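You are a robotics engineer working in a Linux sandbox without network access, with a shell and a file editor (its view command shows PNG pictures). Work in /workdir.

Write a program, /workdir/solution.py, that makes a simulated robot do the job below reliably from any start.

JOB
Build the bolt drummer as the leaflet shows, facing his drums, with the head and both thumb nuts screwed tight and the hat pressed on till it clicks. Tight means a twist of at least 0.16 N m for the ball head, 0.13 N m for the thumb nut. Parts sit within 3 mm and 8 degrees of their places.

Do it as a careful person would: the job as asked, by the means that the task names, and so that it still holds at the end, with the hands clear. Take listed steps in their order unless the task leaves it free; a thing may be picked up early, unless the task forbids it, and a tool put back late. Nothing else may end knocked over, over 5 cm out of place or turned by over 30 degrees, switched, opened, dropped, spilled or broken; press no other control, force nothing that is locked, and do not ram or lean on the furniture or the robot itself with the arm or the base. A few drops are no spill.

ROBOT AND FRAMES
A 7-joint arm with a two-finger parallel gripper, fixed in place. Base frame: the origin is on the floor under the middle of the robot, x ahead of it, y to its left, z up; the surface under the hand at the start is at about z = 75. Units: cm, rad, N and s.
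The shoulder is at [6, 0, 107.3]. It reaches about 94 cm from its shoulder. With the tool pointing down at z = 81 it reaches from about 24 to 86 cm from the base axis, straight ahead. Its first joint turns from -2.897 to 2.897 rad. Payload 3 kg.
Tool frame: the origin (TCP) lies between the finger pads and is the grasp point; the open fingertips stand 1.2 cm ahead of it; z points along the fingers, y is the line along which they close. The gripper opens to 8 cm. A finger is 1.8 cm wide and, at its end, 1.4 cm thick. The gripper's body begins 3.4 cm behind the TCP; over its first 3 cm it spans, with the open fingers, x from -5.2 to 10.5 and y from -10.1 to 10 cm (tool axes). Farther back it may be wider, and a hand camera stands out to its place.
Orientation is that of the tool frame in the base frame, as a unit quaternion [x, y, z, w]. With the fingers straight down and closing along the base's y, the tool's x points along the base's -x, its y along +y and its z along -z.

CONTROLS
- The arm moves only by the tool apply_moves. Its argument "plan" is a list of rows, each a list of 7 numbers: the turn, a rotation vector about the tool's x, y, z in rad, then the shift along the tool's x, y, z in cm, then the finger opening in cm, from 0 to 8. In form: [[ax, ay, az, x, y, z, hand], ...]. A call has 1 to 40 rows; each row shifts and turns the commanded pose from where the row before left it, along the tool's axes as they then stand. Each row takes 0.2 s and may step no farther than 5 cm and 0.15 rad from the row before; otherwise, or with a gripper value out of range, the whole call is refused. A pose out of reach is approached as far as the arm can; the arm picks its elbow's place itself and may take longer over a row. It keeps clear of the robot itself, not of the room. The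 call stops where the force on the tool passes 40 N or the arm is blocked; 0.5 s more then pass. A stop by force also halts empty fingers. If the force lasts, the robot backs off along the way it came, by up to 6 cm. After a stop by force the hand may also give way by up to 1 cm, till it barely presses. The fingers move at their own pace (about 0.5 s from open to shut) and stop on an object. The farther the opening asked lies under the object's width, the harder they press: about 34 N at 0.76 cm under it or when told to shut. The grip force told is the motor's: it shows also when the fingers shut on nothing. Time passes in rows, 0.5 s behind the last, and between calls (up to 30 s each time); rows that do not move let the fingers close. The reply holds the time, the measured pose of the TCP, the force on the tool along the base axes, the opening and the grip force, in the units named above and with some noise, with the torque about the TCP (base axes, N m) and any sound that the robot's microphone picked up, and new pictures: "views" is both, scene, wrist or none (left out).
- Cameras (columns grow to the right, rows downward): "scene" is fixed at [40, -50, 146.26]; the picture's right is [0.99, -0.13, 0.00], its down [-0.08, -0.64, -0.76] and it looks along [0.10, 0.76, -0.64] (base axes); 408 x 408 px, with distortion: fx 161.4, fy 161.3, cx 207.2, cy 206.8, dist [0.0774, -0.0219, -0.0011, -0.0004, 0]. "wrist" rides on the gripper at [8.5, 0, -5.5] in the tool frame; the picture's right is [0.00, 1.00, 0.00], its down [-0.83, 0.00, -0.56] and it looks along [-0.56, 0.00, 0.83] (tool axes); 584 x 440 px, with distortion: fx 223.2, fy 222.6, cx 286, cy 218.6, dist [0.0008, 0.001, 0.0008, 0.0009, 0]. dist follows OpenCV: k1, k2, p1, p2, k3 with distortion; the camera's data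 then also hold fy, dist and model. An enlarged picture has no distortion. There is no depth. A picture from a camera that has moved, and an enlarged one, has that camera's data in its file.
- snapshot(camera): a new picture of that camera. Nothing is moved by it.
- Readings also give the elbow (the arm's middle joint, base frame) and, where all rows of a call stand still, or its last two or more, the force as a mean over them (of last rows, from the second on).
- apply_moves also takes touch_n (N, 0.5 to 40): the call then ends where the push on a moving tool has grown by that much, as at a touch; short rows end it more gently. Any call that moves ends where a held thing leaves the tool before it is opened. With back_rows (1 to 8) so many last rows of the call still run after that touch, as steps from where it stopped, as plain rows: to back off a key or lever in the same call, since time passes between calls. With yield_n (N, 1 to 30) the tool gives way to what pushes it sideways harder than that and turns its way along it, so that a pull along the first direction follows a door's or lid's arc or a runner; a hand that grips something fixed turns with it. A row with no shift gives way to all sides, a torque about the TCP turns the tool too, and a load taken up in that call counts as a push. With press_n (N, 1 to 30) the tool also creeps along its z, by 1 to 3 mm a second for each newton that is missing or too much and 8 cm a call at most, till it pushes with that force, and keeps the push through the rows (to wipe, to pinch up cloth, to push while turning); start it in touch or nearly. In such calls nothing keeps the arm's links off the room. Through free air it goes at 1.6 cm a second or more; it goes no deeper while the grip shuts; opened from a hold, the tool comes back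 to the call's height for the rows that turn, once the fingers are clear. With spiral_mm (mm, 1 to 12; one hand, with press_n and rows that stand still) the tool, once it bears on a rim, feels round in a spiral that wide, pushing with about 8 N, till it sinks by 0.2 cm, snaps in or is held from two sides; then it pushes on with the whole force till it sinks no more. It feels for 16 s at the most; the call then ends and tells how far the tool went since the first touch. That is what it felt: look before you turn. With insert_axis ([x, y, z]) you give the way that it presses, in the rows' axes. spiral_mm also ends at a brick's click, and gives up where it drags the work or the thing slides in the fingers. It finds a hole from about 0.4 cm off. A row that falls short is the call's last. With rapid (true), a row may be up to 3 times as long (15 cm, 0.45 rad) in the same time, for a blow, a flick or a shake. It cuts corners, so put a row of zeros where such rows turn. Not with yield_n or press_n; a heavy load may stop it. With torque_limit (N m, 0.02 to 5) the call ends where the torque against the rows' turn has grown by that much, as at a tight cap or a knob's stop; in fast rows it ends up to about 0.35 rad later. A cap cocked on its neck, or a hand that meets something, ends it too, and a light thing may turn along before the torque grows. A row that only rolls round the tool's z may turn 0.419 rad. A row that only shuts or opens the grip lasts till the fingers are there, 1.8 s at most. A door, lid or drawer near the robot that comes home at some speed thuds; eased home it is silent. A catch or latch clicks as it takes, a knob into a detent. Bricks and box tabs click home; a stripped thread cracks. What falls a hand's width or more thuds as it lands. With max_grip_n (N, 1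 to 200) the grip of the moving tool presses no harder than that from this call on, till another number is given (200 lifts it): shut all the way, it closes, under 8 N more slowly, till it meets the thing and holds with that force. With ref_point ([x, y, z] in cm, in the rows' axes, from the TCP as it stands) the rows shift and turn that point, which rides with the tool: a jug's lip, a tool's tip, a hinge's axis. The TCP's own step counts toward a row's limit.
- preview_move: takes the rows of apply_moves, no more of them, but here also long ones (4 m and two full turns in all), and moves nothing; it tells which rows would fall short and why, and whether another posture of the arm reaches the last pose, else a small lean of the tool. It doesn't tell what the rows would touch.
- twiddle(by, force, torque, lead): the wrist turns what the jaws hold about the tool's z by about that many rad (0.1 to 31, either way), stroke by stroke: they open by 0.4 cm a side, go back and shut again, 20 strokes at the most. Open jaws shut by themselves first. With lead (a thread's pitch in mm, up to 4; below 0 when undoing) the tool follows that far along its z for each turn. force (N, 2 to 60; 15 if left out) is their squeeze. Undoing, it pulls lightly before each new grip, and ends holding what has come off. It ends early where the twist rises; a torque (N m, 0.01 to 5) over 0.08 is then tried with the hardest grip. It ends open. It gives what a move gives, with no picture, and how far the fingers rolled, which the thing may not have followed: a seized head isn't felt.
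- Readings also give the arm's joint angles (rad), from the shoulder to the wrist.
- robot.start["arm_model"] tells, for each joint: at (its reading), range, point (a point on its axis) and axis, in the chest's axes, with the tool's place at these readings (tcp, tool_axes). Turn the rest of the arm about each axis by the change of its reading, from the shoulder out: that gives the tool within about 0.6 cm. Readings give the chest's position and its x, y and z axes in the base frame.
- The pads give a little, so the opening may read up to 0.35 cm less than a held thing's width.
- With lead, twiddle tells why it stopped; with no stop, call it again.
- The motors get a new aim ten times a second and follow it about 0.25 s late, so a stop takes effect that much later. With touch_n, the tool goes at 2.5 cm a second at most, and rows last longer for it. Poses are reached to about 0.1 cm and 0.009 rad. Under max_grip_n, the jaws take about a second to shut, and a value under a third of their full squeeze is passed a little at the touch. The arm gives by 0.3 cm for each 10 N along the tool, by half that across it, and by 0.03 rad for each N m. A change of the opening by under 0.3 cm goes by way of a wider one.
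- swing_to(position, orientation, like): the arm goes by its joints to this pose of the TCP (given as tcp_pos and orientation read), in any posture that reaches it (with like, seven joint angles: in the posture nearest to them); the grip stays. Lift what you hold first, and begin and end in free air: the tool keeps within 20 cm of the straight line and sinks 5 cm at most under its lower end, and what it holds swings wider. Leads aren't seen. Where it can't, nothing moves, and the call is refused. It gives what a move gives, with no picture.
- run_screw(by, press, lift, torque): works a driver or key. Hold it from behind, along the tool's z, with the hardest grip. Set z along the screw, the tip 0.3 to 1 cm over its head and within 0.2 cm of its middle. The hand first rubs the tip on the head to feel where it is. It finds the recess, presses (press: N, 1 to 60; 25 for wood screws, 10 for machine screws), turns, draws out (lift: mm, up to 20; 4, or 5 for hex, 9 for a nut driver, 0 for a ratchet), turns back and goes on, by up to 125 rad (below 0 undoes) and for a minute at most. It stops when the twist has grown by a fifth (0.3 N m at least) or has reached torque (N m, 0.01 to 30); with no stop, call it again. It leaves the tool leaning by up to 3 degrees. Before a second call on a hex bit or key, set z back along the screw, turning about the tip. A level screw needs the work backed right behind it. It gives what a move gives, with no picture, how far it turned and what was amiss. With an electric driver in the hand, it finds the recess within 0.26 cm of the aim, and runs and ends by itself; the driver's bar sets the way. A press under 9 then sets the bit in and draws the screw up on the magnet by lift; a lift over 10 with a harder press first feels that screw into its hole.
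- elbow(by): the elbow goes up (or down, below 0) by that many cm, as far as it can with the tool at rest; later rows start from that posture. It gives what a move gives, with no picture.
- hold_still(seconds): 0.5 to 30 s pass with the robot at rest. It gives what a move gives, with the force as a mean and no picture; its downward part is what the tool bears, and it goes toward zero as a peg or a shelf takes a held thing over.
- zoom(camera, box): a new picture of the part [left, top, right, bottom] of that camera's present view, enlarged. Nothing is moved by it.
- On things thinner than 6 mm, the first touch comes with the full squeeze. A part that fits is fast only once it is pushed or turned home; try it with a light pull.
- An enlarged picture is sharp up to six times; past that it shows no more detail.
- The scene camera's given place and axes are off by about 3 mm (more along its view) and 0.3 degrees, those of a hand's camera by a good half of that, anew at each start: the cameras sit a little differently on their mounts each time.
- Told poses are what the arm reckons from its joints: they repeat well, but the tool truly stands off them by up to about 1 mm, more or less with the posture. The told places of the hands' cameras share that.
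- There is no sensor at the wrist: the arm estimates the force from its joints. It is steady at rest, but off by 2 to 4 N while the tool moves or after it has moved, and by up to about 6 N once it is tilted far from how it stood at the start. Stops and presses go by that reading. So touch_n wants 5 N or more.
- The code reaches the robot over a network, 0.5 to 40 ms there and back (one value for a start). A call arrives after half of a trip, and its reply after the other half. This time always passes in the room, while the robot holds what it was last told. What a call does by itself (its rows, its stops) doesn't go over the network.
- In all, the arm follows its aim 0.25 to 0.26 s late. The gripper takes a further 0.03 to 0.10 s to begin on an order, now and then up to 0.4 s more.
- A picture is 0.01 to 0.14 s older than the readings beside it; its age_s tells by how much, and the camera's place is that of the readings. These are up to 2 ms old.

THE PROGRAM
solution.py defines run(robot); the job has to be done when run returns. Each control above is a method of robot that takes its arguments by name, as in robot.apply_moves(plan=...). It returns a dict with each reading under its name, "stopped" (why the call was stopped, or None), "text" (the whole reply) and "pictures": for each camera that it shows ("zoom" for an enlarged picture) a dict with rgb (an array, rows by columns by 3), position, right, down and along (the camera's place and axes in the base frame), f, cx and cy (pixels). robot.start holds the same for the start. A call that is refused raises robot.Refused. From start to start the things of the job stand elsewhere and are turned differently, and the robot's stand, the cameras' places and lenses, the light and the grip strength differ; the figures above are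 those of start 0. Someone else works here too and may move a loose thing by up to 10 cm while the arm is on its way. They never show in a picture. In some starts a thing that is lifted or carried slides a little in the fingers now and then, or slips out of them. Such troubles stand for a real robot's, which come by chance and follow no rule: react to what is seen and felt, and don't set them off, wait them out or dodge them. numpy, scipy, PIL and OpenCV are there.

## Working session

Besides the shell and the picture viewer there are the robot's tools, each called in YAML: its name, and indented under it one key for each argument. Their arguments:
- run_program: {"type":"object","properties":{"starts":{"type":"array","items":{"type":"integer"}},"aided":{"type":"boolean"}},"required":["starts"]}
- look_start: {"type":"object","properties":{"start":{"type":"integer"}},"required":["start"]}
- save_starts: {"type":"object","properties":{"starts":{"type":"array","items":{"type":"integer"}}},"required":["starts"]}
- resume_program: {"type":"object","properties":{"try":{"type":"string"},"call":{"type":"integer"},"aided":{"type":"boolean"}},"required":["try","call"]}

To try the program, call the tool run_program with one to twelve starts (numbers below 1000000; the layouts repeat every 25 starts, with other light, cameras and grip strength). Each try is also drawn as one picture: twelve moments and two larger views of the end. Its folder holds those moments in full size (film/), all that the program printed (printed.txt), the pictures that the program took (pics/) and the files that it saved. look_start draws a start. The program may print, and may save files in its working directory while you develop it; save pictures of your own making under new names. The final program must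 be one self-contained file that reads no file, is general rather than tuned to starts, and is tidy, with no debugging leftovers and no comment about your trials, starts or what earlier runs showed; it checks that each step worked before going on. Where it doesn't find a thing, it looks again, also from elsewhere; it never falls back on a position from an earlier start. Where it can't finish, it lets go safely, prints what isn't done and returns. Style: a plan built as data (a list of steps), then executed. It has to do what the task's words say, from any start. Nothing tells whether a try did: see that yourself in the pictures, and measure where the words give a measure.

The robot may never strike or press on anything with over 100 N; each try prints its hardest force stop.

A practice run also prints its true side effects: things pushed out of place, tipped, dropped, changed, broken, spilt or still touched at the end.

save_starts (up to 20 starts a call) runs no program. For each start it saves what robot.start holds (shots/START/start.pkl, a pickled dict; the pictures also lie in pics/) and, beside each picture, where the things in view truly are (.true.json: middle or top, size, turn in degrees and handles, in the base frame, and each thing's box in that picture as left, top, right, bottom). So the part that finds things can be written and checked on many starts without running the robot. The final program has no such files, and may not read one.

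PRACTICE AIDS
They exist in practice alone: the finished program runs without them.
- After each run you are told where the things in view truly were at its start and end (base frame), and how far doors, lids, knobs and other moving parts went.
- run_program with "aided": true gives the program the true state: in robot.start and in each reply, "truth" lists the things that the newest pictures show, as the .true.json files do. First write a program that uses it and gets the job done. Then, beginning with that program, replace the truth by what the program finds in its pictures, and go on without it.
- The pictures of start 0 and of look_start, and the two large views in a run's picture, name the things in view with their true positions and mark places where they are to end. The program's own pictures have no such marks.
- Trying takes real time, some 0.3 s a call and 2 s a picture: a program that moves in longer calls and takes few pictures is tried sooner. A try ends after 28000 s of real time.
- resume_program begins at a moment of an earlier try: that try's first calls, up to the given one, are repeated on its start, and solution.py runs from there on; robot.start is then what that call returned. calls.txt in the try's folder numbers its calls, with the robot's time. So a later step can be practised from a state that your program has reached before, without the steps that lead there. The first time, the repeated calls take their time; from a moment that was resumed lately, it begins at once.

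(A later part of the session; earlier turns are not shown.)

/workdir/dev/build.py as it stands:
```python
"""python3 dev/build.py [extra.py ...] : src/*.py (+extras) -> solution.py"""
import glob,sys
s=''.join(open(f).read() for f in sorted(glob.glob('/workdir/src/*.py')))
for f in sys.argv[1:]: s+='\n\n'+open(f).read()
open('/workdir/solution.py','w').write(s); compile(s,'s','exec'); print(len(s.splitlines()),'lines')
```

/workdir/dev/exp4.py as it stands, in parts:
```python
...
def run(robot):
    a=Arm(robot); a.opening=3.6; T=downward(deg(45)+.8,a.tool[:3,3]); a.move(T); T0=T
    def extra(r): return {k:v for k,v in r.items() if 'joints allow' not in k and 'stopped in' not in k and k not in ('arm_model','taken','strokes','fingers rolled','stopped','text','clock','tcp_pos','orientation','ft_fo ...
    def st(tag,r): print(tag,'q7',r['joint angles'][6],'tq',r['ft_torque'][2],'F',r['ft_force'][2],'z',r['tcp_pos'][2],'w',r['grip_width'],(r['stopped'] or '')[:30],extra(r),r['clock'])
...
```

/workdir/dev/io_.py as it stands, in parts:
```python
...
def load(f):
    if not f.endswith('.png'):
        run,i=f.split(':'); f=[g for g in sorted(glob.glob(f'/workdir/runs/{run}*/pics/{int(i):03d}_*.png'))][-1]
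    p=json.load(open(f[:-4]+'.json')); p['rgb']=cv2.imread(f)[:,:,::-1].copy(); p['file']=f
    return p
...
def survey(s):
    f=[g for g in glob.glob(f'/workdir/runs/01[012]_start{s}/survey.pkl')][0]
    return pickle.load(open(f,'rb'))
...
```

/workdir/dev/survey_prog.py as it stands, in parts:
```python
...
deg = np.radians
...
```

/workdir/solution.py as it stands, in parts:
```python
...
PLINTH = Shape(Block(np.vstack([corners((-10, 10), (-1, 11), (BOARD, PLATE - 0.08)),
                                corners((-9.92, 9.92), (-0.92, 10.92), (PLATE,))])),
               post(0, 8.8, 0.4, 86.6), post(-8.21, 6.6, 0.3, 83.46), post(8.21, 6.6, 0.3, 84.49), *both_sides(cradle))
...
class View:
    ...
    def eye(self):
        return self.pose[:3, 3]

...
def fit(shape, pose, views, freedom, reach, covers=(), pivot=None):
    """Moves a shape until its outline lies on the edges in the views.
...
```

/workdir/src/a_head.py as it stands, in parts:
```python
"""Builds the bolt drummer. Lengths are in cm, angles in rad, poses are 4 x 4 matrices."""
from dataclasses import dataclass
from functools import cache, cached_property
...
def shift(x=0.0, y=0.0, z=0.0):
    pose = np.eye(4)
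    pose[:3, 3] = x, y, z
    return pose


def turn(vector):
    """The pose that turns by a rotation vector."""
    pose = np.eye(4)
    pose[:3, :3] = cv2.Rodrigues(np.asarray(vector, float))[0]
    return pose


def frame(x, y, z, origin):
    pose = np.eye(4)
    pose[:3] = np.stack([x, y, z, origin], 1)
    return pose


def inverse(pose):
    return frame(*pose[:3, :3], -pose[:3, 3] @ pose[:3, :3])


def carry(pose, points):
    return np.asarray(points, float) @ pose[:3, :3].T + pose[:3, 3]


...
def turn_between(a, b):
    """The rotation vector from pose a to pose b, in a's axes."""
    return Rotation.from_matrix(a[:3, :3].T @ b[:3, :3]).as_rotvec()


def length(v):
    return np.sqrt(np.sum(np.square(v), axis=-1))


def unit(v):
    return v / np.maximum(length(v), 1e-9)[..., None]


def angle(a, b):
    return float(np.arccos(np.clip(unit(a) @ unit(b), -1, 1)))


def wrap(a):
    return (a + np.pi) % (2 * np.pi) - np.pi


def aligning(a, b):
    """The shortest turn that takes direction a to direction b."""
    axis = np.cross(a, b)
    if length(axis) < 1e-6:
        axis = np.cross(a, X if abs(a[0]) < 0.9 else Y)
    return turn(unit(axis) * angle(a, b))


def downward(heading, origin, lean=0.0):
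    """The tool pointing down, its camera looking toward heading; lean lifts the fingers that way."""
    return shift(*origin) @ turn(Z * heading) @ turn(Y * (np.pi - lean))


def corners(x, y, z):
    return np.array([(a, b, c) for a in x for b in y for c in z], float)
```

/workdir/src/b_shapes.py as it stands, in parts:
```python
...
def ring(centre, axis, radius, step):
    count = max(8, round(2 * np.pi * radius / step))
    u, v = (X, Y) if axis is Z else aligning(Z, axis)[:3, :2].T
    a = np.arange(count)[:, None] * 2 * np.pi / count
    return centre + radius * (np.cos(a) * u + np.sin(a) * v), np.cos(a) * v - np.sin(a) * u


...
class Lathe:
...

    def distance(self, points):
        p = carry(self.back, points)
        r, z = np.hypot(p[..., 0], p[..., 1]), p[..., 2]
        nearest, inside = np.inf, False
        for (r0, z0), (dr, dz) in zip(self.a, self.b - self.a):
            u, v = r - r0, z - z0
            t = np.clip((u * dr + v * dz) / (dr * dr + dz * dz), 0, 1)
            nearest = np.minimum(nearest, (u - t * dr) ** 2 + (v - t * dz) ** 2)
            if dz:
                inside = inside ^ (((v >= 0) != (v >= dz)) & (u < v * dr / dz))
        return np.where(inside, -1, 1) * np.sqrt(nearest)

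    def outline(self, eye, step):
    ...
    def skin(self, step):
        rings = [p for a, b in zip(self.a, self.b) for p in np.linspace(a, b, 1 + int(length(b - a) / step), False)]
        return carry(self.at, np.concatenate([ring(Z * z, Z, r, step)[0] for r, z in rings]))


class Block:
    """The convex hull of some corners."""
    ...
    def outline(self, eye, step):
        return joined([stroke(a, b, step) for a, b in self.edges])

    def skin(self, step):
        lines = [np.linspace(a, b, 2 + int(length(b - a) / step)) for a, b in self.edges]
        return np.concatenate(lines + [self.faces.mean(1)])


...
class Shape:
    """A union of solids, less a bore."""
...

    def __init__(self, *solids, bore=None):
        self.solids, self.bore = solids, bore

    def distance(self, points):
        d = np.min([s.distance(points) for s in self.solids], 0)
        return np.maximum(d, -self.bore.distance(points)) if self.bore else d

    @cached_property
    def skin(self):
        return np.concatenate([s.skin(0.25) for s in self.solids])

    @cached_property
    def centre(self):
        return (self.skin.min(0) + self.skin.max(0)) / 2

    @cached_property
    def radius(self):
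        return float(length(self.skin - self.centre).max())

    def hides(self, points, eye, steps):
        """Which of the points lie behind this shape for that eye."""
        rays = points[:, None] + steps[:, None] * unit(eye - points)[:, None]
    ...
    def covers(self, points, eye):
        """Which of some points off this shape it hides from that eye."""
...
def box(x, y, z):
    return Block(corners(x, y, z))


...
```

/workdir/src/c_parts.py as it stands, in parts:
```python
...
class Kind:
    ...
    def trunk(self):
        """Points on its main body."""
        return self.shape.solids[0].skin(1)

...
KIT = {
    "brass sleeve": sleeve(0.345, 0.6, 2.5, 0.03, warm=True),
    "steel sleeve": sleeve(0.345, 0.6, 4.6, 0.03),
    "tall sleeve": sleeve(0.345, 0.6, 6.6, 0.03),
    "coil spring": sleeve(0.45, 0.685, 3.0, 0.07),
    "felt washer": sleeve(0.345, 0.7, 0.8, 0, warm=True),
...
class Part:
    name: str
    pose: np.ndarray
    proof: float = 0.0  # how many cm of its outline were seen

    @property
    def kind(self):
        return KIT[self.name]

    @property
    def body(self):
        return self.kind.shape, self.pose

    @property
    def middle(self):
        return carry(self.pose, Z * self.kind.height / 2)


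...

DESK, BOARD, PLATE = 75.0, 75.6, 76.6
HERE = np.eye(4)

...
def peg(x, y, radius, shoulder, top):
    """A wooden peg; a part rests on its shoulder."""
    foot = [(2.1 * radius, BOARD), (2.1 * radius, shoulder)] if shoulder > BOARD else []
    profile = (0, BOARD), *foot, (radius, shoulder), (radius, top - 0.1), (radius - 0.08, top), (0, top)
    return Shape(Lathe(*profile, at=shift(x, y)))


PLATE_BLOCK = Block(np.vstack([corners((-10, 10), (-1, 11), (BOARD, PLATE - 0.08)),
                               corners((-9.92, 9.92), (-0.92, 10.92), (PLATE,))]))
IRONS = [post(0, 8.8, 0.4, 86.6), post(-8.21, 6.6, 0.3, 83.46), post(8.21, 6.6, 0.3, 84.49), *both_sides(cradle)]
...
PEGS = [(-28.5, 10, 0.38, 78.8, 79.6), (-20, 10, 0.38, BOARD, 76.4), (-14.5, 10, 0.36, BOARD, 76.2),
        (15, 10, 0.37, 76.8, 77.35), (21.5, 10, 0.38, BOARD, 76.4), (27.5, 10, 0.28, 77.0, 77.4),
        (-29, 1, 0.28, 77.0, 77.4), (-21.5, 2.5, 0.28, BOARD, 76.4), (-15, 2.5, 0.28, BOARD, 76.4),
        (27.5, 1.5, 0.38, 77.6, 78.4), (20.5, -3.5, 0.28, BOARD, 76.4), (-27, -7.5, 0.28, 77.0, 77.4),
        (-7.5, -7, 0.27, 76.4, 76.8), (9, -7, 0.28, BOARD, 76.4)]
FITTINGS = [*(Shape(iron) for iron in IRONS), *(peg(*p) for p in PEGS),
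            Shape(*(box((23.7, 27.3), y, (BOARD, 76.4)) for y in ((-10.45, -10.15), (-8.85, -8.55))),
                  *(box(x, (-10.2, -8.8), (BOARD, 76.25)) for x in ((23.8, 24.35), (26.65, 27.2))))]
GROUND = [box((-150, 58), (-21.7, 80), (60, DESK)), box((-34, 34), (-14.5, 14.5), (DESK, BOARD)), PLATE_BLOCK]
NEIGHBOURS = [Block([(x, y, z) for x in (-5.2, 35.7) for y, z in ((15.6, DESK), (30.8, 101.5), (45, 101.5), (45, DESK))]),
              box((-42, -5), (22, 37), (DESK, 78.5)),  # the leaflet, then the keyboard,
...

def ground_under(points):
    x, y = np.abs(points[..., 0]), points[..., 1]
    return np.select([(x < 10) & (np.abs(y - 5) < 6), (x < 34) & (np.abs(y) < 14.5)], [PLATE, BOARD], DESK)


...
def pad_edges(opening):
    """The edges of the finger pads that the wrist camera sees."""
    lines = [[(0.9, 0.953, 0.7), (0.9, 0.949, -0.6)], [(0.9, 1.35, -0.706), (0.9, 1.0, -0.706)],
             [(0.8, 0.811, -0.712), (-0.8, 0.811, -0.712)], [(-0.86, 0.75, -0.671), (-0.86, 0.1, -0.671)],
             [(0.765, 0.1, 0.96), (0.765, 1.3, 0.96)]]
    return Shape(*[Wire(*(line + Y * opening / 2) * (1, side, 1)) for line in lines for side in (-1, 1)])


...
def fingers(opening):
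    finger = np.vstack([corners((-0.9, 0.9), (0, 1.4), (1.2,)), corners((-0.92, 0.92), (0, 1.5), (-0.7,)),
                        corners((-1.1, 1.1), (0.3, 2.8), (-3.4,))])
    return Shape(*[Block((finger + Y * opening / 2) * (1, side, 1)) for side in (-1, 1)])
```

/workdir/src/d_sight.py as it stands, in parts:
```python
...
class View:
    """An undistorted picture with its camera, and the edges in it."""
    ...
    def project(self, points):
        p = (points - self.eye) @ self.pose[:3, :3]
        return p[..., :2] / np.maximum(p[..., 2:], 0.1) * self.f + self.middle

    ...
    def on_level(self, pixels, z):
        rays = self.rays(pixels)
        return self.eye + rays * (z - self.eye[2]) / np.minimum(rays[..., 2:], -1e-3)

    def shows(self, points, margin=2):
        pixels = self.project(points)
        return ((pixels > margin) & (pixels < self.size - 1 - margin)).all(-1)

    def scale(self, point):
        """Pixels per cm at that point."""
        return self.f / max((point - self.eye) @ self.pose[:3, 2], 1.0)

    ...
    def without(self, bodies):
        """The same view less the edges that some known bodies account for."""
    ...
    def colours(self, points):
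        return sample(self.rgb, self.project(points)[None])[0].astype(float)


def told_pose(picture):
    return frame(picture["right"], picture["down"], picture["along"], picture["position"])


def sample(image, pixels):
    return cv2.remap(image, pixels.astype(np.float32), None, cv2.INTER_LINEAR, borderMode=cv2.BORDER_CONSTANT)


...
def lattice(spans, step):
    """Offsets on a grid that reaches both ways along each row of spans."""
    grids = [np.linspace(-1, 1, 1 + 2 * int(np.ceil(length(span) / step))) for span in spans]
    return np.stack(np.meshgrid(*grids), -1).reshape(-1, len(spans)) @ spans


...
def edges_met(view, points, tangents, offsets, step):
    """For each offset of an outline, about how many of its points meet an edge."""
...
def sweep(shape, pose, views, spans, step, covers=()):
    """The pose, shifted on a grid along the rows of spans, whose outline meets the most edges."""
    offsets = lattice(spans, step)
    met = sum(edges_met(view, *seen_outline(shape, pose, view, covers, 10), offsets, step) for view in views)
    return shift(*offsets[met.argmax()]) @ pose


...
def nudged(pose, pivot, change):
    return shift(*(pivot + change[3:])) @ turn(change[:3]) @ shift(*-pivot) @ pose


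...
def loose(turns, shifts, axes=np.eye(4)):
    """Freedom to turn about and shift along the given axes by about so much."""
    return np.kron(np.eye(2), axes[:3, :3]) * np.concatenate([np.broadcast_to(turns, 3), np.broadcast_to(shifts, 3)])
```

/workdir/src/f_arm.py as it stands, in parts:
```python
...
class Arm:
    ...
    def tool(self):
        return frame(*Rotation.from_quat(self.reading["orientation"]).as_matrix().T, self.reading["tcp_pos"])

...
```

```bash
cd /workdir && cp -r src dev/old/src_v2 && cat > src/e_find.py <<'EOF'


# ---------------------------------------------------------------- finding things

def board_in(views):
    """The pose of the blue board in the views' frame, to about 2 cm; None where they don't show it."""
    axis = np.arange(-100.0, 100.0, 0.5)
    grid = np.stack(np.meshgrid(axis, axis, [BOARD]), -1)[:, :, 0]
    blues = []
    for view in views:
        red, _, blue = np.float32(sample(view.rgb, view.project(grid))).transpose(2, 0, 1)
        blues.append(np.where(view.shows(grid), np.clip((blue - red) / (blue + red + 10) / 0.06 - 1.5, -1, 1), np.nan))
    blue, guesses = np.nan_to_num(np.fmax.reduce(blues)), []
    for yaw in np.arange(0, 2 * np.pi, deg(2)):
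        turned = carry(turn(Z * yaw), grid)[..., :2]
        level = sample(blue, (turned - axis[0]) * 2)
        board, margin, plate = (cv2.boxFilter(level, -1, size, normalize=False)
                                for size in ((137, 59), (153, 75), (41, 25)))
        worth = (2 * board - margin - 2 * np.roll(plate, -10, 0)) / (137 * 59)
        guesses.append((worth.max(), shift(*turned.reshape(-1, 2)[worth.argmax()]) @ turn(Z * yaw)))
    worth, pose = max(guesses, key=lambda guess: guess[0])
    return pose if worth > 0.4 else None


@cache
def rough_outline(shape, direction):
    return shape.outline(shape.centre + 28 * unit(np.array(direction, float)), 0.4)


def rough_match(shape, pose, views, offsets):
    """The best of some shifts of a pose, and about how many cm of its outline meet edges there."""
    met = 0
    for view in views:
        direction = unit(carry(inverse(pose), view.eye) - shape.centre)
        points, tangents = rough_outline(shape, tuple(np.rint(4 * direction)))
        points, tangents = carry(pose, points), tangents @ pose[:3, :3].T
        shown = view.shows(points)
        met = met + edges_met(view, points[shown], tangents[shown], offsets, 0.25)
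    return shift(*offsets[met.argmax()]) @ pose, 0.4 * met.max()


def warmth(part, views):
    """How much redder than blue a part looks."""
    shape, shares = part.kind.shape, []
    points = carry(part.pose, (shape.cloud + shape.centre / 4) / 1.25)
    for view in views:
        if view.shows(points).any():
            red, _, blue = view.colours(points[view.shows(points)]).T
            shares.append(np.median((red - blue) / (red + blue + 10)))
    return np.mean(shares) if shares else 0.0


def depth_in(body, others):
    """How deep a body reaches into any of some others."""
    (shape, pose), deepest = body, 0.0
    for other, place in others:
        if length(carry(pose, shape.centre) - carry(place, other.centre)) < shape.radius + other.radius:
            between = inverse(place) @ pose
            deepest = max(deepest, -other.distance(carry(between, shape.cloud)).min(),
                          -shape.distance(carry(inverse(between), other.cloud)).min())
    return deepest


def gap_to(point, bodies):
    return min(shape.distance(carry(inverse(pose), point)) for shape, pose in bodies)


def busyness(view):
    """How much strong edge lies about every fourth pixel, apart from the things at the back of the desk."""
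    pixels = np.stack(np.meshgrid(*(np.arange(0, side, 4.0) for side in view.size)), -1)
    ground = view.on_level(pixels, DESK + 0.1)
    free = (np.min([block.distance(ground) for block in NEIGHBOURS], 0) > 0.5) & (ground[..., 1] > FRONT + 0.4)
    energy = length(view.gradients) ** 2
    strong = cv2.blur(energy / (energy + 800), (4, 4))[::4, ::4] * free
    return cv2.GaussianBlur(strong, (0, 0), 0.1 * view.scale(np.median(ground, (0, 1))))


def busy_spots(views, x, y):
    """The places over a patch of the ground where all views show something, the busiest first."""
    grid = np.stack(np.meshgrid(np.arange(x[0] - 1, x[1] + 1, 0.25), np.arange(y[0] - 1, y[1] + 1, 0.25), [0.0]), -1)
    grid = grid[:, :, 0] + ground_under(grid) * Z
    heights = np.array([0.6, 1.3, 2.0, 2.8, 3.6, 4.5])
    maps = [busyness(view) for view in views]
    votes = np.array([np.min([sample(busy, view.project(grid + Z * height) / 4) for view, busy in zip(views, maps)], 0)
                      * (1 - 0.06 * height) for height in heights])
    best = votes.max(0)
    peaks = (best == cv2.dilate(best, np.ones((5, 5)))) & (best > 0.06)
    peaks[:2], peaks[-2:], peaks[:, :2], peaks[:, -2:] = (False,) * 4
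    return (grid + Z * heights[votes.argmax(0)][..., None])[peaks][np.argsort(-best[peaks])]


def settled(name, pose, views, covers, reach):
    """A part fitted from about this pose; upright where nothing speaks against that."""
    shape = KIT[name].shape
    match = fit(shape, pose, views, loose(0.15, 0.3), reach, covers)
    axis = match.pose[:3, 2] * np.sign(match.pose[2, 2])
    if angle(axis, Z) < deg(7):
        upright = nudged(match.pose, carry(match.pose, shape.centre), np.append(np.cross(axis, Z), np.zeros(3)))
        plain = fit(shape, upright, views, loose((0.004, 0.004, 0.1), 0.1), 0.1, covers)
        if plain.proof > 0.93 * match.proof:
            match = plain
    return Part(name, *match)


def believable(part, views, others):
    """Whether a fitted part has its colour, and rests on something without reaching into it."""
    cloud = carry(part.pose, part.kind.shape.cloud)
    height = (cloud[:, 2] - ground_under(cloud)).min()
    return (part.support > 0.28 and height > -0.35 and depth_in(part.body, others) < 0.25
            and (height < 0.4 or gap_to(part.middle, others) < 1.0)
            and min(block.distance(cloud).min() for block in NEIGHBOURS) > -0.4
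            and (warmth(part, views) > 0.1 or not part.kind.warm))


def judged(guesses, views, others):
    """The likeliest of some rough guesses (name, pose, worth), fitted; those that hold up, the best first."""
    likely = sorted((guess for guess in guesses if guess[2] > 0.5), key=lambda guess: -guess[2])[:6]
    parts = [settled(name, pose, views, others, 0.4) for name, pose, _ in likely]
    return sorted((part for part in parts if believable(part, views, others)), key=lambda part: -part.worth)


def guesses_about(spot, views, names):
    """Rough guesses at what lies on the ground about a spot."""
    foot, guesses = np.append(spot[:2], ground_under(spot)), []
    for name in names:
        kind, rough = KIT[name], []
        for posture in kind.postures:
            offsets = lattice(np.diag(np.maximum(carry(posture, kind.trunk).max(0) + 0.2, 1.0))[:2], 0.25)
            offsets[:, 2] = ground_under(foot + offsets) - foot[2]
            rough.append((name, *rough_match(kind.shape, shift(*foot) @ posture, views, offsets)))
        guesses += sorted(rough, key=lambda guess: -guess[2])[:3 if kind.sides == 1 else 1]
    return guesses


def guesses_on(rest, views, names):
    """Rough guesses at what stands upright on a peg's shoulder."""
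    guesses = []
    for name in names:
        kind = KIT[name]
        foot = shift(*rest - Z * kind.trunk[0, 2])
        turns = np.arange(0, 2 * np.pi / kind.sides, 0.17) if kind.sides else [0]
        rough = [(name, *rough_match(kind.shape, foot @ turn(Z * a), views, np.zeros((1, 3)))) for a in turns]
        guesses.append(max(rough, key=lambda guess: guess[2]))
    return guesses


def recognise(views, x, y, names, known):
    """What parts of some kinds the views may show on a patch of the ground, apart from the known bodies."""
    others, parts, sure = FITTINGS + known, [], []
    for px, py, _, shoulder, _ in PEGS:
        if x[0] < px < x[1] and y[0] < py < y[1]:
            found = judged(guesses_on(np.array([px, py, shoulder]), views, names), views, others)
            found = [part for part in found if length(part.pose[:2, 3] - (px, py)) < 0.25 and part.pose[2, 2] > 0.98]
            parts, sure = parts + found, sure + [part.body for part in found[:1] if part.certain]
    views = [view.without([(BASE, HERE), *others[len(IRONS):], *sure]) for view in views]
    for spot in busy_spots(views, x, y):
        if gap_to(spot, others + sure) > 0.7 and min(block.distance(spot) for block in NEIGHBOURS) > 0.3:
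            found = judged(guesses_about(spot, views, names), views, others + sure)
            parts, sure = parts + found, sure + [part.body for part in found[:1] if part.certain]
    return parts


def picked_out(candidates, names):
    """The best of some candidates that can be there together, one at most for each entry of names."""
    parts, names = [], list(names)
    for part in sorted(candidates, key=lambda part: -part.worth):
        if part.name in names and depth_in(part.body, [other.body for other in parts]) < 0.15 \
                and all(length(part.middle - other.middle) > 0.8 for other in parts):
            parts.append(part)
            names.remove(part.name)
    return parts
EOF
python3 - <<'EOF'
import re
p='/workdir/src/c_parts.py'; s=open(p).read()
s=s.replace('''    proof: float = 0.0  # how many cm of its outline were seen

''','''    support: float = 0.0  # the share of its outline that was seen
    proof: float = 0.0  # the length of that in cm, less what chance would give

    @property
    def worth(self):
        return self.proof * self.support

    @property
    def certain(self):
        return self.support > 0.4 and self.proof > 8

''')
s=s.replace("DESK, BOARD, PLATE = 75.0, 75.6, 76.6\n","DESK, BOARD, PLATE = 75.0, 75.6, 76.6  # heights\nFRONT = -21.7  # the desk's near edge\n")
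s=s.replace('''FITTINGS = [*(Shape(iron) for iron in IRONS), *(peg(*p) for p in PEGS),
            Shape(*(box((23.7, 27.3), y, (BOARD, 76.4)) for y in ((-10.45, -10.15), (-8.85, -8.55))),
                  *(box(x, (-10.2, -8.8), (BOARD, 76.25)) for x in ((23.8, 24.35), (26.65, 27.2))))]
GROUND = [box((-150, 58), (-21.7, 80), (60, DESK)), box((-34, 34), (-14.5, 14.5), (DESK, BOARD)), PLATE_BLOCK]
''','''RACK = Shape(*(box((23.7, 27.3), y, (BOARD, 76.4)) for y in ((-10.45, -10.15), (-8.85, -8.55))),
             *(box(x, (-10.2, -8.8), (BOARD, 76.25)) for x in ((23.8, 24.35), (26.65, 27.2))))
FITTINGS = [(shape, HERE) for shape in (*map(Shape, IRONS), *(peg(*p) for p in PEGS), RACK)]
GROUND = [box((-150, 58), (FRONT, 80), (60, DESK)), box((-34, 34), (-14.5, 14.5), (DESK, BOARD)), PLATE_BLOCK]
BASE = Shape(*GROUND[1:], *IRONS)
''')
open(p,'w').write(s)
p='/workdir/src/b_shapes.py'; s=open(p).read()
s=s.replace('''    @cached_property
    def centre(self):''','''    @cached_property
    def cloud(self):
        """A sparser skin."""
        return self.skin[np.unique(np.rint(self.skin / 0.22), axis=0, return_index=True)[1]]

    @cached_property
    def centre(self):''')
open(p,'w').write(s)
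EOF
cat > src/f_reach.py <<'EOF'


# ---------------------------------------------------------------- what the arm can reach

UPPER_ARM, FOREARM, WRIST_BACK, WRIST_ASIDE, FOREARM_BEND = 32.66, 39.28, 20.7, 8.8, deg(12.1)


def dot(a, b):
    return (a * b).sum(-1)


class Posture:
    """How the arm stands, with its elbow up, at each of some tool poses."""

    def __init__(self, tools, shoulder):
        x, z, tip = tools[..., :3, 0], tools[..., :3, 2], tools[..., :3, 3]
        aside = unit((tip - shoulder) * (1, 1, 0))
        for _ in range(6):
            self.wrist = tip - WRIST_BACK * z - WRIST_ASIDE * aside
            self.span, way = length(self.wrist - shoulder), unit(self.wrist - shoulder)
            left = unit(np.cross(Z, way))
            cosine = (FOREARM ** 2 + self.span ** 2 - UPPER_ARM ** 2) / (2 * FOREARM * self.span)
            dip = (np.arccos(np.clip(cosine, -1, 1)) + FOREARM_BEND)[..., None]
            self.forearm = np.cos(dip) * way - np.sin(dip) * np.cross(way, left)
            aside = unit(self.forearm - dot(self.forearm, z)[..., None] * z)
        self.hinge = np.cross(aside, z)
        self.bend = np.arccos(np.clip(dot(self.forearm, z), -1, 1))
        self.swivel = np.arccos(np.clip(dot(self.hinge, left), -1, 1))
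        self.roll = wrap(np.arctan2(dot(np.cross(x, aside), z), -dot(x, aside)) + 0.78) - 0.78

    @property
    def strain(self):
        """How awkward it is; infinite where the arm can't take it or would touch the room."""
        nearness = np.stack([(self.span - 67) / 4.3, (38 - self.span) / 12, (0.6 - self.bend) / 0.33,
                             (self.swivel - 1.1) / 0.7, (self.roll - 1.2) / 0.7, (-2.75 - self.roll) / 0.7])
        links = np.stack([self.wrist + 7 * self.hinge, self.wrist - 7 * self.hinge, self.wrist - 14 * self.forearm])
        gap = np.min([block.distance(links).min(0) for block in NEIGHBOURS] + [links[..., 2].min(0) - 78], 0)
        return np.where((nearness.max(0) < 1) & (gap > 7), (np.maximum(nearness, 0) ** 2).sum(0), np.inf)


def way_between(a, b, shoulder):
    """Tool poses from a to b that turn the wrist the way that stays within its range."""
    def split(pose):
        lean = aligning(-Z, pose[:3, 2])
        x = (inverse(lean) @ pose)[:3, 0]
        roll = Posture(pose, shoulder).roll
        return cv2.Rodrigues(lean[:3, :3])[0][:, 0], roll + wrap(azimuth(pose[:3, 3]) - np.arctan2(-x[1], -x[0]) - roll)

    def azimuth(point):
        return np.arctan2(point[1] - shoulder[1], point[0] - shoulder[0])

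    (lean_a, roll_a), (lean_b, roll_b) = split(a), split(b)
    count = 2 + int(max(length(b[:3, 3] - a[:3, 3]) / 4, (abs(roll_b - roll_a) + length(lean_a) + length(lean_b)) / 0.12))
    for straightening in (0, 1):
        poses = []
        for t in np.linspace(0, 1, count):
            point = (1 - t) * a[:3, 3] + t * b[:3, 3]
            lean = ((1 - t) * lean_a + t * lean_b) * (1 - straightening * np.sin(np.pi * t))
            poses.append(shift(*point) @ turn(lean) @ downward(azimuth(point) - (1 - t) * roll_a - t * roll_b, (0, 0, 0)))
        if np.isfinite(Posture(np.array(poses), shoulder).strain).all():
            break
    return poses


# ---------------------------------------------------------------- keeping clear

def rise_past(planes, points):
    """How far a convex body must rise to leave all of some points behind it."""
    up = np.where(np.abs(planes[:, 2]) < 1e-6, 1e-6, planes[:, 2])
    crossings = (points @ planes[:, :3].T + planes[:, 3]) / up
    enters, leaves = crossings[:, up > 0].max(1), crossings[:, up < 0].min(1)
    return leaves[enters < leaves].max(initial=-np.inf)


class Room:
    """The things that the hand keeps clear of: the fixed ones and the given bodies."""

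    def __init__(self, bodies):
        self.points = np.vstack([carry(pose, shape.cloud) for shape, pose in FITTINGS + bodies])

    def near(self, corners, margin):
        low, high = corners.min(0) - margin, corners.max(0) + margin
        x, y, z = self.points.T
        return self.points[(z > low[2]) & (x > low[0]) & (x < high[0]) & (y > low[1]) & (y < high[1])]

    def rise(self, tool, blocks, margin):
        """How far some blocks that ride on the tool must rise to be clear, there and all the way up."""
        needed = -np.inf
        for block in blocks:
            rim, normals = carry(tool, block.rim), block.planes[:, :3] @ tool[:3, :3].T
            planes = np.column_stack([normals, block.planes[:, 3] - normals @ tool[:3, 3] - margin])
            needed = max(needed, rise_past(planes, self.near(rim, margin)),
                         (ground_under(rim, margin) + margin - rim[:, 2]).max())
            for neighbour in NEIGHBOURS:
                if neighbour.distance(rim).min() < margin:
                    needed = max(needed, rise_past(neighbour.planes * (1, 1, -1, 1) - (0, 0, 0, margin), rim * (1, 1, -1)))
        return needed

    def headroom(self, tool, opening, margin=0.1):
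        """How far the hand must rise to be clear; its body keeps more distance than its fingers."""
        return max(self.rise(tool, fingers(round(opening, 1)).solids, margin), self.rise(tool, HAND, margin + 0.2))

    def touches(self, tool, blocks, margin):
        back = inverse(tool)
        return any(block.distance(carry(back, self.near(carry(tool, block.rim), margin))).min(initial=np.inf) < margin
                   for block in blocks)
EOF
python3 - <<'EOF'
p='/workdir/src/c_parts.py'; s=open(p).read()
s=s.replace('''def ground_under(points):
    x, y = np.abs(points[..., 0]), points[..., 1]
    return np.select([(x < 10) & (np.abs(y - 5) < 6), (x < 34) & (np.abs(y) < 14.5)], [PLATE, BOARD], DESK)
''','''def ground_under(points, margin=0.0):
    x, y = np.abs(points[..., 0]) - margin, points[..., 1]
    on_plate, on_board = (x < 10) & (np.abs(y - 5) < 6 + margin), (x < 34) & (np.abs(y) < 14.5 + margin)
    return np.where(on_plate, PLATE, np.where(on_board, BOARD, DESK))
''')
s+='''

def slab(half_width, *profile):
    return Block([(x, y, z) for x, z in profile for y in (-half_width, half_width)])


HAND = [slab(10.2, *((side * x, z) for side in (-1, 1) for x, z in ((1.7, -3.4), (2.2, -5), (2.7, -11)))),
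        slab(1.7, (-5.3, -4.4), (-2, -4.4), (-2, -11), (-5.3, -11)),
        slab(2.3, (9.4, -4.8), (7.4, -6.2), (9.1, -8.5), (11, -7.2)),
        slab(2.3, (2, -9), (7.6, -6.4), (9.1, -8.5), (2, -12)),
        Block(np.vstack([ring(Z * z, Z, 5.2, 4)[0] for z in (-11, -27)]))]
'''
open(p,'w').write(s)
p='/workdir/src/b_shapes.py'; s=open(p).read()
s=s.replace('''    def distance(self, points):
        return (points @ self.planes[:, :3].T + self.planes[:, 3]).max(-1)
''','''    @cached_property
    def rim(self):
        return np.unique(self.skin(1.5).round(3), axis=0)

    def distance(self, points):
        return (points @ self.planes[:, :3].T + self.planes[:, 3]).max(-1)
''')
open(p,'w').write(s)
EOF
rm src/f_arm.py
cat > dev/tik.py <<'EOF'
exec(open('/workdir/dev/lib.py').read())
NEIGHBOURS=[box((500,501),(500,501),(0,1))]
st=pickle.load(open('/workdir/shots/0/start.pkl','rb')); M=st['arm_model']
def fk(q):
    T=frame(*np.array(M['tool_axes']),M['tcp'])
    for j in range(6,-1,-1):
        p=np.array(M['point'][j]); T=shift(*p)@turn(unit(np.array(M['axis'][j]))*(q[j]-M['at'][j]))@shift(*-p)@T
    return shift(z=107.3)@T
rng=np.random.default_rng(0)
for i in range(12):
    q=np.array([rng.uniform(-1,1),rng.uniform(0,1),0,rng.uniform(.6,2.4),rng.uniform(-1.7,1.7),rng.uniform(.3,1.8),rng.uniform(-3.4,1.9)])
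    T=fk(q); P=Posture(T,np.array([6,0,107.3])); print(q[3:].round(2),np.array([P.swivel,P.bend,P.roll]).round(2),round(P.span,1),round(np.degrees(angle(T[:3,2],-Z))),round(T[2,3]))
EOF
python3 dev/tik.py
```

```text
[ 0.67 -1.64  1.52  1.44] [1.64 1.52 1.44] 71.5 95 172
[ 1.58  1.48  1.52 -3.39] [ 1.48  1.52 -3.38] 61.2 84 98
[ 1.91 -1.1   1.59 -0.53] [ 1.1   1.6  -0.53] 54.1 66 120
[ 0.65 -1.28  1.31  0.03] [1.28 1.31 0.03] 71.6 83 160
[2.39 1.63 1.33 0.05] [1.63 1.33 0.05] 41.4 78 88
[ 0.84  0.75  1.09 -1.76] [ 0.75  1.09 -1.76] 70.7 63 150
[ 2.28 -0.48  1.16 -1.69] [ 0.48  1.16 -1.69] 44.6 68 66
[ 1.3   1.33  0.64 -0.1 ] [ 1.33  0.64 -0.1 ] 65.8 78 137
[ 2.02 -0.89  1.61 -3.09] [ 0.89  1.61 -3.09] 51.6 82 77
[ 1.41  1.01  0.65 -3.12] [ 1.01  0.65 -3.12] 64.1 72 143
[0.76 0.27 0.75 0.16] [0.27 0.75 0.16] 71.2 83 171
[ 1.26 -1.34  1.24  1.51] [1.34 1.24 1.51] 66.4 69 91
```

```bash
cd /workdir && cat > src/g_arm.py <<'EOF'


# ---------------------------------------------------------------- the arm

class Setback(Exception):
    """Something did not go as planned."""


class Arm:
    """Moves the tool and takes pictures, reckoning in the frame of origin."""

    def __init__(self, robot):
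        self.robot, self.reading = robot, dict(robot.start)
        self.origin, self.correction, self.opening = np.eye(4), np.eye(4), 8.0
        self.lens = robot.snapshot(camera="wrist")["pictures"]["wrist"]
        self.mount = inverse(self.tool) @ told_pose(self.lens)

    def call(self, control, **arguments):
        reply = getattr(self.robot, control)(**arguments)
        self.reading.update(reply)
        return reply

    @property
    def tool(self):
        axes = Rotation.from_quat(self.reading["orientation"]).as_matrix().T
        return inverse(self.origin) @ frame(*axes, self.reading["tcp_pos"])

    @property
    def shoulder(self):
        return carry(inverse(self.origin), np.add(self.reading["chest position"], SHOULDER))

    @property
    def width(self):
        return self.reading["grip_width"]

    @property
    def fingers(self):
        return fingers(round(self.width, 1)), self.tool

    def strain(self, tools):
        return Posture(np.asarray(tools), self.shoulder).strain

    def rows(self, start, end, pace):
        """A straight way from one pose to another."""
        way, rotation = end[:3, 3] - start[:3, 3], turn_between(start, end)
        count = int(max(1, np.ceil(length(way) / pace), np.ceil(length(rotation) / 0.14)))
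        return [[*rotation / count, *way @ (start @ turn(rotation * i / count))[:3, :3] / count, self.opening]
                for i in range(count)]

    def rest(self, count=1):
        return [[0.0] * 6 + [self.opening]] * count

    def run_rows(self, rows, **options):
        """Tells whether all rows ran without a stop."""
        for first in range(0, len(rows), 40):
            if self.call("apply_moves", plan=np.array(rows[first:first + 40]).tolist(), **options)["stopped"]:
                return False
        return True

    def move(self, *poses, pace=4.5):
        """Goes through some poses in free air."""
        poses, rows = [self.tool, *poses], []
        for a, b in zip(poses, poses[1:]):
            upright = length((b - a)[:2, 3]) < 0.3 < abs(b[2, 3] - a[2, 3])
            rows += self.rest(upright and bool(rows)) + self.rows(a, b, pace) + self.rest(upright)
        if not self.run_rows(rows + self.rest(not upright)):
            raise Setback(self.reading["stopped"])

    def settle(self, pose):
        """Takes up the small rest of the way to a pose."""
        for _ in range(4):
            if length(self.tool[:3, 3] - pose[:3, 3]) < 0.05 and length(turn_between(self.tool, pose)) < 0.008:
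                return
            self.move(pose)
        if length(self.tool[:3, 3] - pose[:3, 3]) > 0.2 or length(turn_between(self.tool, pose)) > 0.03:
            raise Setback("the arm falls short of its aim")

    def feel(self, pose, pace):
        """Goes slowly to a pose, and tells whether it got there without meeting anything."""
        for _ in range(6):
            before = self.tool[:3, 3]
            if self.run_rows(self.rows(self.tool, pose, pace), touch_n=7):
                return True
            if length(self.tool[:3, 3] - before) < 0.15 or self.width < 0.3:
                break
        return False

    def rise(self, height, pace=2.0):
        self.move(shift(z=height) @ self.tool, pace=pace)

    def travel(self, goal, room, load=()):
        """Goes to a pose over the things in the room; load are blocks that ride on the tool."""
        poses = way_between(self.tool, goal, self.shoulder)
        lowest, opening = min(poses[0][2, 3], goal[2, 3]), max(self.opening, self.width)
        needed = np.array([max(lowest, pose[2, 3] + max(room.headroom(pose, opening, 1.2), room.rise(pose, load, 1.5)))
                           for pose in poses])
        needed[[0, -1]] = np.maximum(needed[[0, -1]], (poses[0][2, 3], goal[2, 3]))
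        spacing = length((poses[1] - poses[0])[:2, 3]) + 8 * length(turn_between(poses[0], poses[1]))
        apart = np.abs(np.subtract.outer(*[np.arange(len(poses))] * 2))
        heights = (needed - 0.5 * spacing * np.maximum(apart - 1, 0)).max(1)
        poses = [shift(z=height - pose[2, 3]) @ pose for pose, height in zip(poses, heights)]
        self.move(*poses, goal, pace=3.0 if load else 4.8)
        if length(self.tool[:3, 3] - goal[:3, 3]) > 1.5 or length(turn_between(self.tool, goal)) > 0.1:
            raise Setback("the arm falls short of its aim")

    def straighten(self):
        """Brings the elbow up over the way to the hand, high in free air."""
        tip = carry(self.origin, self.tool[:3, 3])
        self.rise(max(104 - tip[2], 0), pace=4.0)
        azimuth = np.arctan2(tip[1], tip[0] - SHOULDER[0])
        pose = downward(azimuth, (*(np.array(SHOULDER) + 48 * turn(Z * azimuth)[:3, 0])[:2], 106))
        self.call("swing_to", position=pose[:3, 3].tolist(), like=[float(azimuth), 0, 0, 2.3, 0, 0.9, 0],
                  orientation=Rotation.from_matrix(pose[:3, :3]).as_quat().tolist())

    def grip(self, opening, **options):
        self.opening = float(np.clip(opening, 0, 8))
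        self.run_rows(self.rest(2), **options)

    def camera(self, tool):
        return View(self.lens, tool @ self.mount @ self.correction)

    def look(self, points):
        """A picture by the wrist camera, enlarged so as to hold these points."""
        camera = self.camera(self.tool)
        pixels, whole = camera.project(points), camera.size / 2
        low, high = np.clip(pixels.min(0), 0, 2 * whole), np.clip(pixels.max(0), 0, 2 * whole)
        half = np.clip(((high - low) / 2 / whole).max(), 1 / 6, 1) * whole
        middle = np.clip((low + high) / 2, half, 2 * whole - half)
        picture = self.robot.zoom(camera="wrist", box=[*map(float, middle - half), *map(float, middle + half)])
        picture = picture["pictures"]["zoom"]
        return View(picture, inverse(self.origin) @ told_pose(picture) @ self.correction, [self.fingers])

    def calibrate(self):
        """Finds how the wrist camera truly sits from where it sees the open fingers; tells whether it did."""
        tool, pads = self.tool, pad_edges(self.width)
        views = [self.look(carry(tool, [(0.3, side * (self.width / 2 + 0.5), -0.2)])) for side in (-1, 1)]
        views, camera = [View(view.picture, view.pose) for view in views], views[0].pose
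        seen = sweep(pads, tool, views, camera[:3, :3].T * [[0.6], [0.6], [0.9]], 0.08)
        match = fit(pads, seen, views, loose(0.002, 0.25, camera), 0.1, pivot=camera[:3, 3])
        if match.support > 0.5:
            self.correction = self.correction @ inverse(camera) @ tool @ inverse(match.pose) @ camera
        return match.support > 0.5
EOF
sed -i 's/^UPPER_ARM, FOREARM, WRIST_BACK/SHOULDER = (6.0, 0.0, 0.0)  # from the chest\nUPPER_ARM, FOREARM, WRIST_BACK/' src/f_reach.py
cat > src/h_bench.py <<'EOF'


# ---------------------------------------------------------------- keeping track of the parts

AHEAD = deg(90)
WHOLE_DESK = (-47, 35), (FRONT, 21.5)
STATIONS = [((-10, -2.5, 101.5), (10, -2.5, 101.5)),  # pairs of places to look at a patch from
            ((7, -9, 98), (-7, 3, 98)),
            ((-9, -9, 97), (6, 4, 99))]


def about(point, radius):
    return point + corners((-radius, radius), (-radius, radius), (-0.6 * radius, 0.6 * radius))


def levelled(pose):
    """The level frame that puts the plinth where this pose of the board does."""
    yaw = turn(Z * np.arctan2(pose[1, 0], pose[0, 0]))
    return shift(*carry(pose, PLINTH.centre) - carry(yaw, PLINTH.centre)) @ yaw


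class Bench:
    """What lies loose, what is built, and the looking that finds it out."""

    def __init__(self, arm, names):
        self.arm, self.names, self.loose, self.built, self.mistaken = arm, names, [], [], []

    def bodies(self, without=None):
        return [part.body for part in self.loose + self.built if part is not without]

    def room(self, without=None):
        return Room(self.bodies(without))

    @property
    def missing(self):
        return list((Counter(self.names) - Counter(part.name for part in self.loose + self.built)).elements())

    def find_board(self):
        """Puts the arm's origin on the board, and calibrates the camera."""
        arm = self.arm
        scene = arm.robot.start["pictures"]["scene"]
        views = [View(picture, told_pose(picture)) for picture in (scene, arm.lens)]
        arm.straighten()
        home = arm.tool
        for azimuth in (0, -0.8, 0.8):
            if (board := board_in(views)) is not None:
                break
            arm.move(*way_between(arm.tool, turn(Z * azimuth) @ home, arm.shoulder))
            views.append(arm.look(about(arm.tool[:3, 3], 100)))
        else:
            raise Setback("the board is not to be seen")
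        arm.origin = board
        for stations in STATIONS:
            views, calibrated = [], False
            for station in self.stations(np.array([0.0, -5.0, 0.0]), stations):
                arm.travel(station, self.room())
                calibrated = calibrated or arm.calibrate()
                views += [arm.look(BASE.skin), arm.look(about(PLINTH.centre, 9))]
            whole, board = views[::2], board_in(views[::2])
            if calibrated and board is not None:
                rough = fit(BASE, board, whole, loose((0.002, 0.002, 0.02), (0.6, 0.6, 0.2)), 1.2)
                match = fit(BASE, rough.pose, views, loose(0.002, 0.15), 0.3)
                arm.origin = arm.origin @ levelled(match.pose)
                if match.support > 0.3:
                    return
        raise Setback("the board can't be measured")

    def stations(self, middle, offsets):
        """Tool poses at these offsets from a place, drawn toward the arm till it takes them with ease."""
        poses = np.array([downward(AHEAD, middle + offset) for offset in offsets])
        away = (middle - self.arm.shoulder) * (1, 1, 0)
        ways = [shift(*unit(away) * np.sign(50 - length(away)) * way) @ poses for way in range(40)]
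        return min(ways, key=lambda way: max(self.arm.strain(way).max(), 0.3))

    def survey(self, x, y, variant=0):
        """Looks over a patch of the desk, tile by tile, for the missing parts."""
        xs, ys = (np.linspace(*span, 1 + int(np.ceil((span[1] - span[0]) / size))) for span, size in ((x, 21), (y, 15)))
        tiles = [(a, b) for row, b in enumerate(zip(ys, ys[1:])) for a in list(zip(xs, xs[1:]))[::(-1) ** row]]
        names, candidates, sure = self.missing, [], []
        self.arm.opening = 8.0
        for a, b in tiles:
            views = []
            for station in self.stations(np.array([np.mean(a), np.mean(b), 0]), STATIONS[variant % len(STATIONS)]):
                self.arm.travel(station, self.room())
                views.append(self.arm.look(corners((a[0] - 2.5, a[1] + 2.5), (b[0] - 2.5, b[1] + 2.5), (DESK + 2,))))
            found = recognise(views, a, b, sorted(set(names)), self.bodies() + [part.body for part in sure])
            candidates += [part for part in found if not any(part.name == other.name and not part.certain
                           and length(part.middle - other.middle) < 0.5 for other in self.mistaken)]
            sure = [part for part in picked_out(candidates, names) if part.certain]
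            if len(sure) == len(names):
                break
        self.loose += picked_out(candidates, names)
EOF
sed -i 's/^from dataclasses import dataclass/from collections import Counter\nfrom dataclasses import dataclass/' src/a_head.py
cat > dev/x_survey.py <<'EOF'
import pickle
def run(robot):
    arm=Arm(robot); bench=Bench(arm,['hat']); tiles=[]; things=[]
    zoom=robot.zoom
    class R:
        def __getattr__(s,k):
            f=getattr(robot,k)
            if k!='zoom': return f
            def g(**a):
                r=f(**a)
                for t in r.get('truth') or []:
                    if not any(t['name']==o['name'] and length(np.subtract(t['centre'],o['centre']))<.3 for o in things): things.append(t)
                return r
            return g
    arm.robot=R()
    bench.find_board(); print(arm.origin.round(3)[:3,3],arm.reading['joint angles'],arm.reading['clock'])
    def rec(views,a,b,names,known):
        tiles.append((a,b,[(v.picture,v.pose,v.covers[0][1]) for v in views])); return []
    globals()['recognise']=rec
    bench.survey(*WHOLE_DESK); print(arm.reading['joint angles'],arm.reading['clock'])
    pickle.dump(dict(tiles=tiles,things=things,origin=arm.origin,shoulder=arm.shoulder,corr=arm.correction),open('survey.pkl','wb'))
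EOF
python3 dev/build.py dev/x_survey.py
```

```text
1283 lines
```

run_program:
  starts: [3]
  aided: true

```text
start 3: the program crashed; ended at 0 s after 1 calls; force stops 0; side effects: none; picture: runs/025_start3/film.png
truly, at the start (base frame, cm): long nut middle [78.5, 18.1, 77.1], turned 40.0 degrees; wide washer middle [82.5, -12.0, 76.9], turned -90.0 degrees; leg nut middle [87.7, 30.2, 76.1], turned 54.0 degrees; coil spring middle [85.6, -8.1, 77.1], turned 27.0 degrees; arm nut middle [56.6, -14.1, 76.4], turned -43.0 degrees; steel sleeve middle [69.0, -17.5, 77.9], turned -90.0 degrees; small cymbal middle [73.5, 32.0, 76.9], turned -90.0 degrees; felt washer middle [65.5, 10.5, 76.8], turned -90.0 degrees; small cymbal middle [82.5, -24.5, 76.9], turned -90.0 degrees; tall sleeve middle [75.0, 24.5, 78.9], turned -90.0 degrees; large cymbal middle [65.0, 30.0, 76.9], turned -90.0 degrees; brass sleeve middle [78.9, 27.4, 76.8], turned -133.0 degrees; brass sleeve middle [59.7, 4.1, 76.8], turned 61.0 degrees; copper drum middle [65.7, -2.6, 76.4], turned 105.0 degrees; six-sided drum middle [57.3, 9.0, 76.2], turned -129.0 degrees; ball bearing middle [58.7, -21.1, 77.6], turned 178.0 degrees
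truly, at the end (base frame, cm): long nut middle [78.5, 18.1, 77.1], turned 40.0 degrees; wide washer middle [82.5, -12.0, 76.9], turned -90.0 degrees; leg nut middle [87.7, 30.2, 76.1], turned 54.0 degrees; coil spring middle [85.6, -8.1, 77.1], turned 27.0 degrees; arm nut middle [56.6, -14.1, 76.4], turned -43.0 degrees; steel sleeve middle [69.0, -17.5, 77.9], turned -90.0 degrees; small cymbal middle [73.5, 32.0, 76.9], turned -90.0 degrees; felt washer middle [65.5, 10.5, 76.8], turned -90.0 degrees; small cymbal middle [82.5, -24.5, 76.9], turned -90.0 degrees; tall sleeve middle [75.0, 24.5, 78.9], turned -90.0 degrees; large cymbal middle [65.0, 30.0, 76.9], turned -90.0 degrees; brass sleeve middle [78.9, 27.4, 76.8], turned -133.0 degrees; brass sleeve middle [59.7, 4.1, 76.8], turned 61.0 degrees; copper drum middle [65.7, -2.6, 76.4], turned 105.0 degrees; six-sided drum middle [57.3, 9.0, 76.2], turned -129.0 degrees; ball bearing middle [58.7, -21.1, 77.6], turned 178.0 degrees
Traceback (most recent call last):
  File "solution.py", line 1278, in run
    bench.find_board(); print(arm.origin.round(3)[:3,3],arm.reading['joint angles'],arm.reading['clock'])
    ~~~~~~~~~~~~~~~~^^
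  File "solution.py", line 1211, in find_board
    arm.straighten()
    ~~~~~~~~~~~~~~^^
  File "solution.py", line 1135, in straighten
    self.rise(max(104 - tip[2], 0), pace=4.0)
    ~~~~~~~~~^^^^^^^^^^^^^^^^^^^^^^^^^^^^^^^^
  File "solution.py", line 1115, in rise
    self.move(shift(z=height) @ self.tool, pace=pace)
    ~~~~~~~~~^^^^^^^^^^^^^^^^^^^^^^^^^^^^^^^^^^^^^^^^
  File "solution.py", line 1091, in move
    rows += self.rest(upright and bool(rows)) + self.rows(a, b, pace) + self.rest(upright)
                                                                        ~~~~~~~~~^^^^^^^^^
  File "solution.py", line 1077, in rest
    return [[0.0] * 6 + [self.opening]] * count
           ~~~~~~~~~~~~~~~~~~~~~~~~~~~~~^~~~~~~
TypeError: can't multiply sequence by non-int of type 'numpy.bool'
```

```bash
cd /workdir && sed -i 's/return \[\[0.0\] \* 6 + \[self.opening\]\] \* count/return [[0.0] * 6 + [self.opening]] * int(count)/' src/g_arm.py && python3 dev/build.py dev/x_survey.py
```

```text
1283 lines
```

run_program:
  starts: [3]
  aided: true

```text
start 3: the program ran to its end; ended at 71 s after 59 calls; force stops 0; side effects: none; picture: runs/026_start3/film.png
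truly, at the start (base frame, cm): long nut middle [78.5, 18.1, 77.1], turned 40.0 degrees; wide washer middle [82.5, -12.0, 76.9], turned -90.0 degrees; leg nut middle [87.7, 30.2, 76.1], turned 54.0 degrees; coil spring middle [85.6, -8.1, 77.1], turned 27.0 degrees; arm nut middle [56.6, -14.1, 76.4], turned -43.0 degrees; steel sleeve middle [69.0, -17.5, 77.9], turned -90.0 degrees; small cymbal middle [73.5, 32.0, 76.9], turned -90.0 degrees; felt washer middle [65.5, 10.5, 76.8], turned -90.0 degrees; small cymbal middle [82.5, -24.5, 76.9], turned -90.0 degrees; tall sleeve middle [75.0, 24.5, 78.9], turned -90.0 degrees; large cymbal middle [65.0, 30.0, 76.9], turned -90.0 degrees; brass sleeve middle [78.9, 27.4, 76.8], turned -133.0 degrees; brass sleeve middle [59.7, 4.1, 76.8], turned 61.0 degrees; copper drum middle [65.7, -2.6, 76.4], turned 105.0 degrees; six-sided drum middle [57.3, 9.0, 76.2], turned -129.0 degrees; ball bearing middle [58.7, -21.1, 77.6], turned 178.0 degrees
truly, at the end (base frame, cm): long nut middle [78.5, 18.1, 77.1], turned 40.0 degrees; wide washer middle [82.5, -12.0, 76.9], turned -90.0 degrees; leg nut middle [87.7, 30.2, 76.1], turned 54.0 degrees; coil spring middle [85.6, -8.1, 77.1], turned 27.0 degrees; steel sleeve middle [69.0, -17.5, 77.9], turned -90.0 degrees; small cymbal middle [73.5, 32.0, 76.9], turned -90.0 degrees; small cymbal middle [82.5, -24.5, 76.9], turned -90.0 degrees; tall sleeve middle [75.0, 24.5, 78.9], turned -90.0 degrees; large cymbal middle [65.0, 30.0, 76.9], turned -90.0 degrees; copper drum middle [65.7, -2.6, 76.4], turned 105.0 degrees; six-sided drum middle [57.3, 9.0, 76.2], turned -129.0 degrees; ball bearing middle [58.7, -21.1, 77.6], turned 178.0 degrees; ball head middle [91.6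, 15.5, 76.5], turned 97.0 degrees; steel hat middle [73.5, -16.3, 76.2], turned 5.0 degrees; thumb nut middle [77.7, -21.1, 76.1], turned -141.0 degrees; kitchen scale tare button middle [83.4, -47.5, 76.9], slid to -0.0 (shut 0.0, open 0.2)
truly, parts that move: kitchen scale tare button slides from 0 (shut) to 2 (open) mm: -0 at the start, -0 to -0 on the way, -0 at the end
[72.463  2.983  0.09 ] [-0.326, 0.218, 0.22, 1.943, -0.052, 0.991, -0.084] 10.3
[-0.483, 0.745, 0.136, 1.114, -0.099, 1.286, -0.358] 70.5
```

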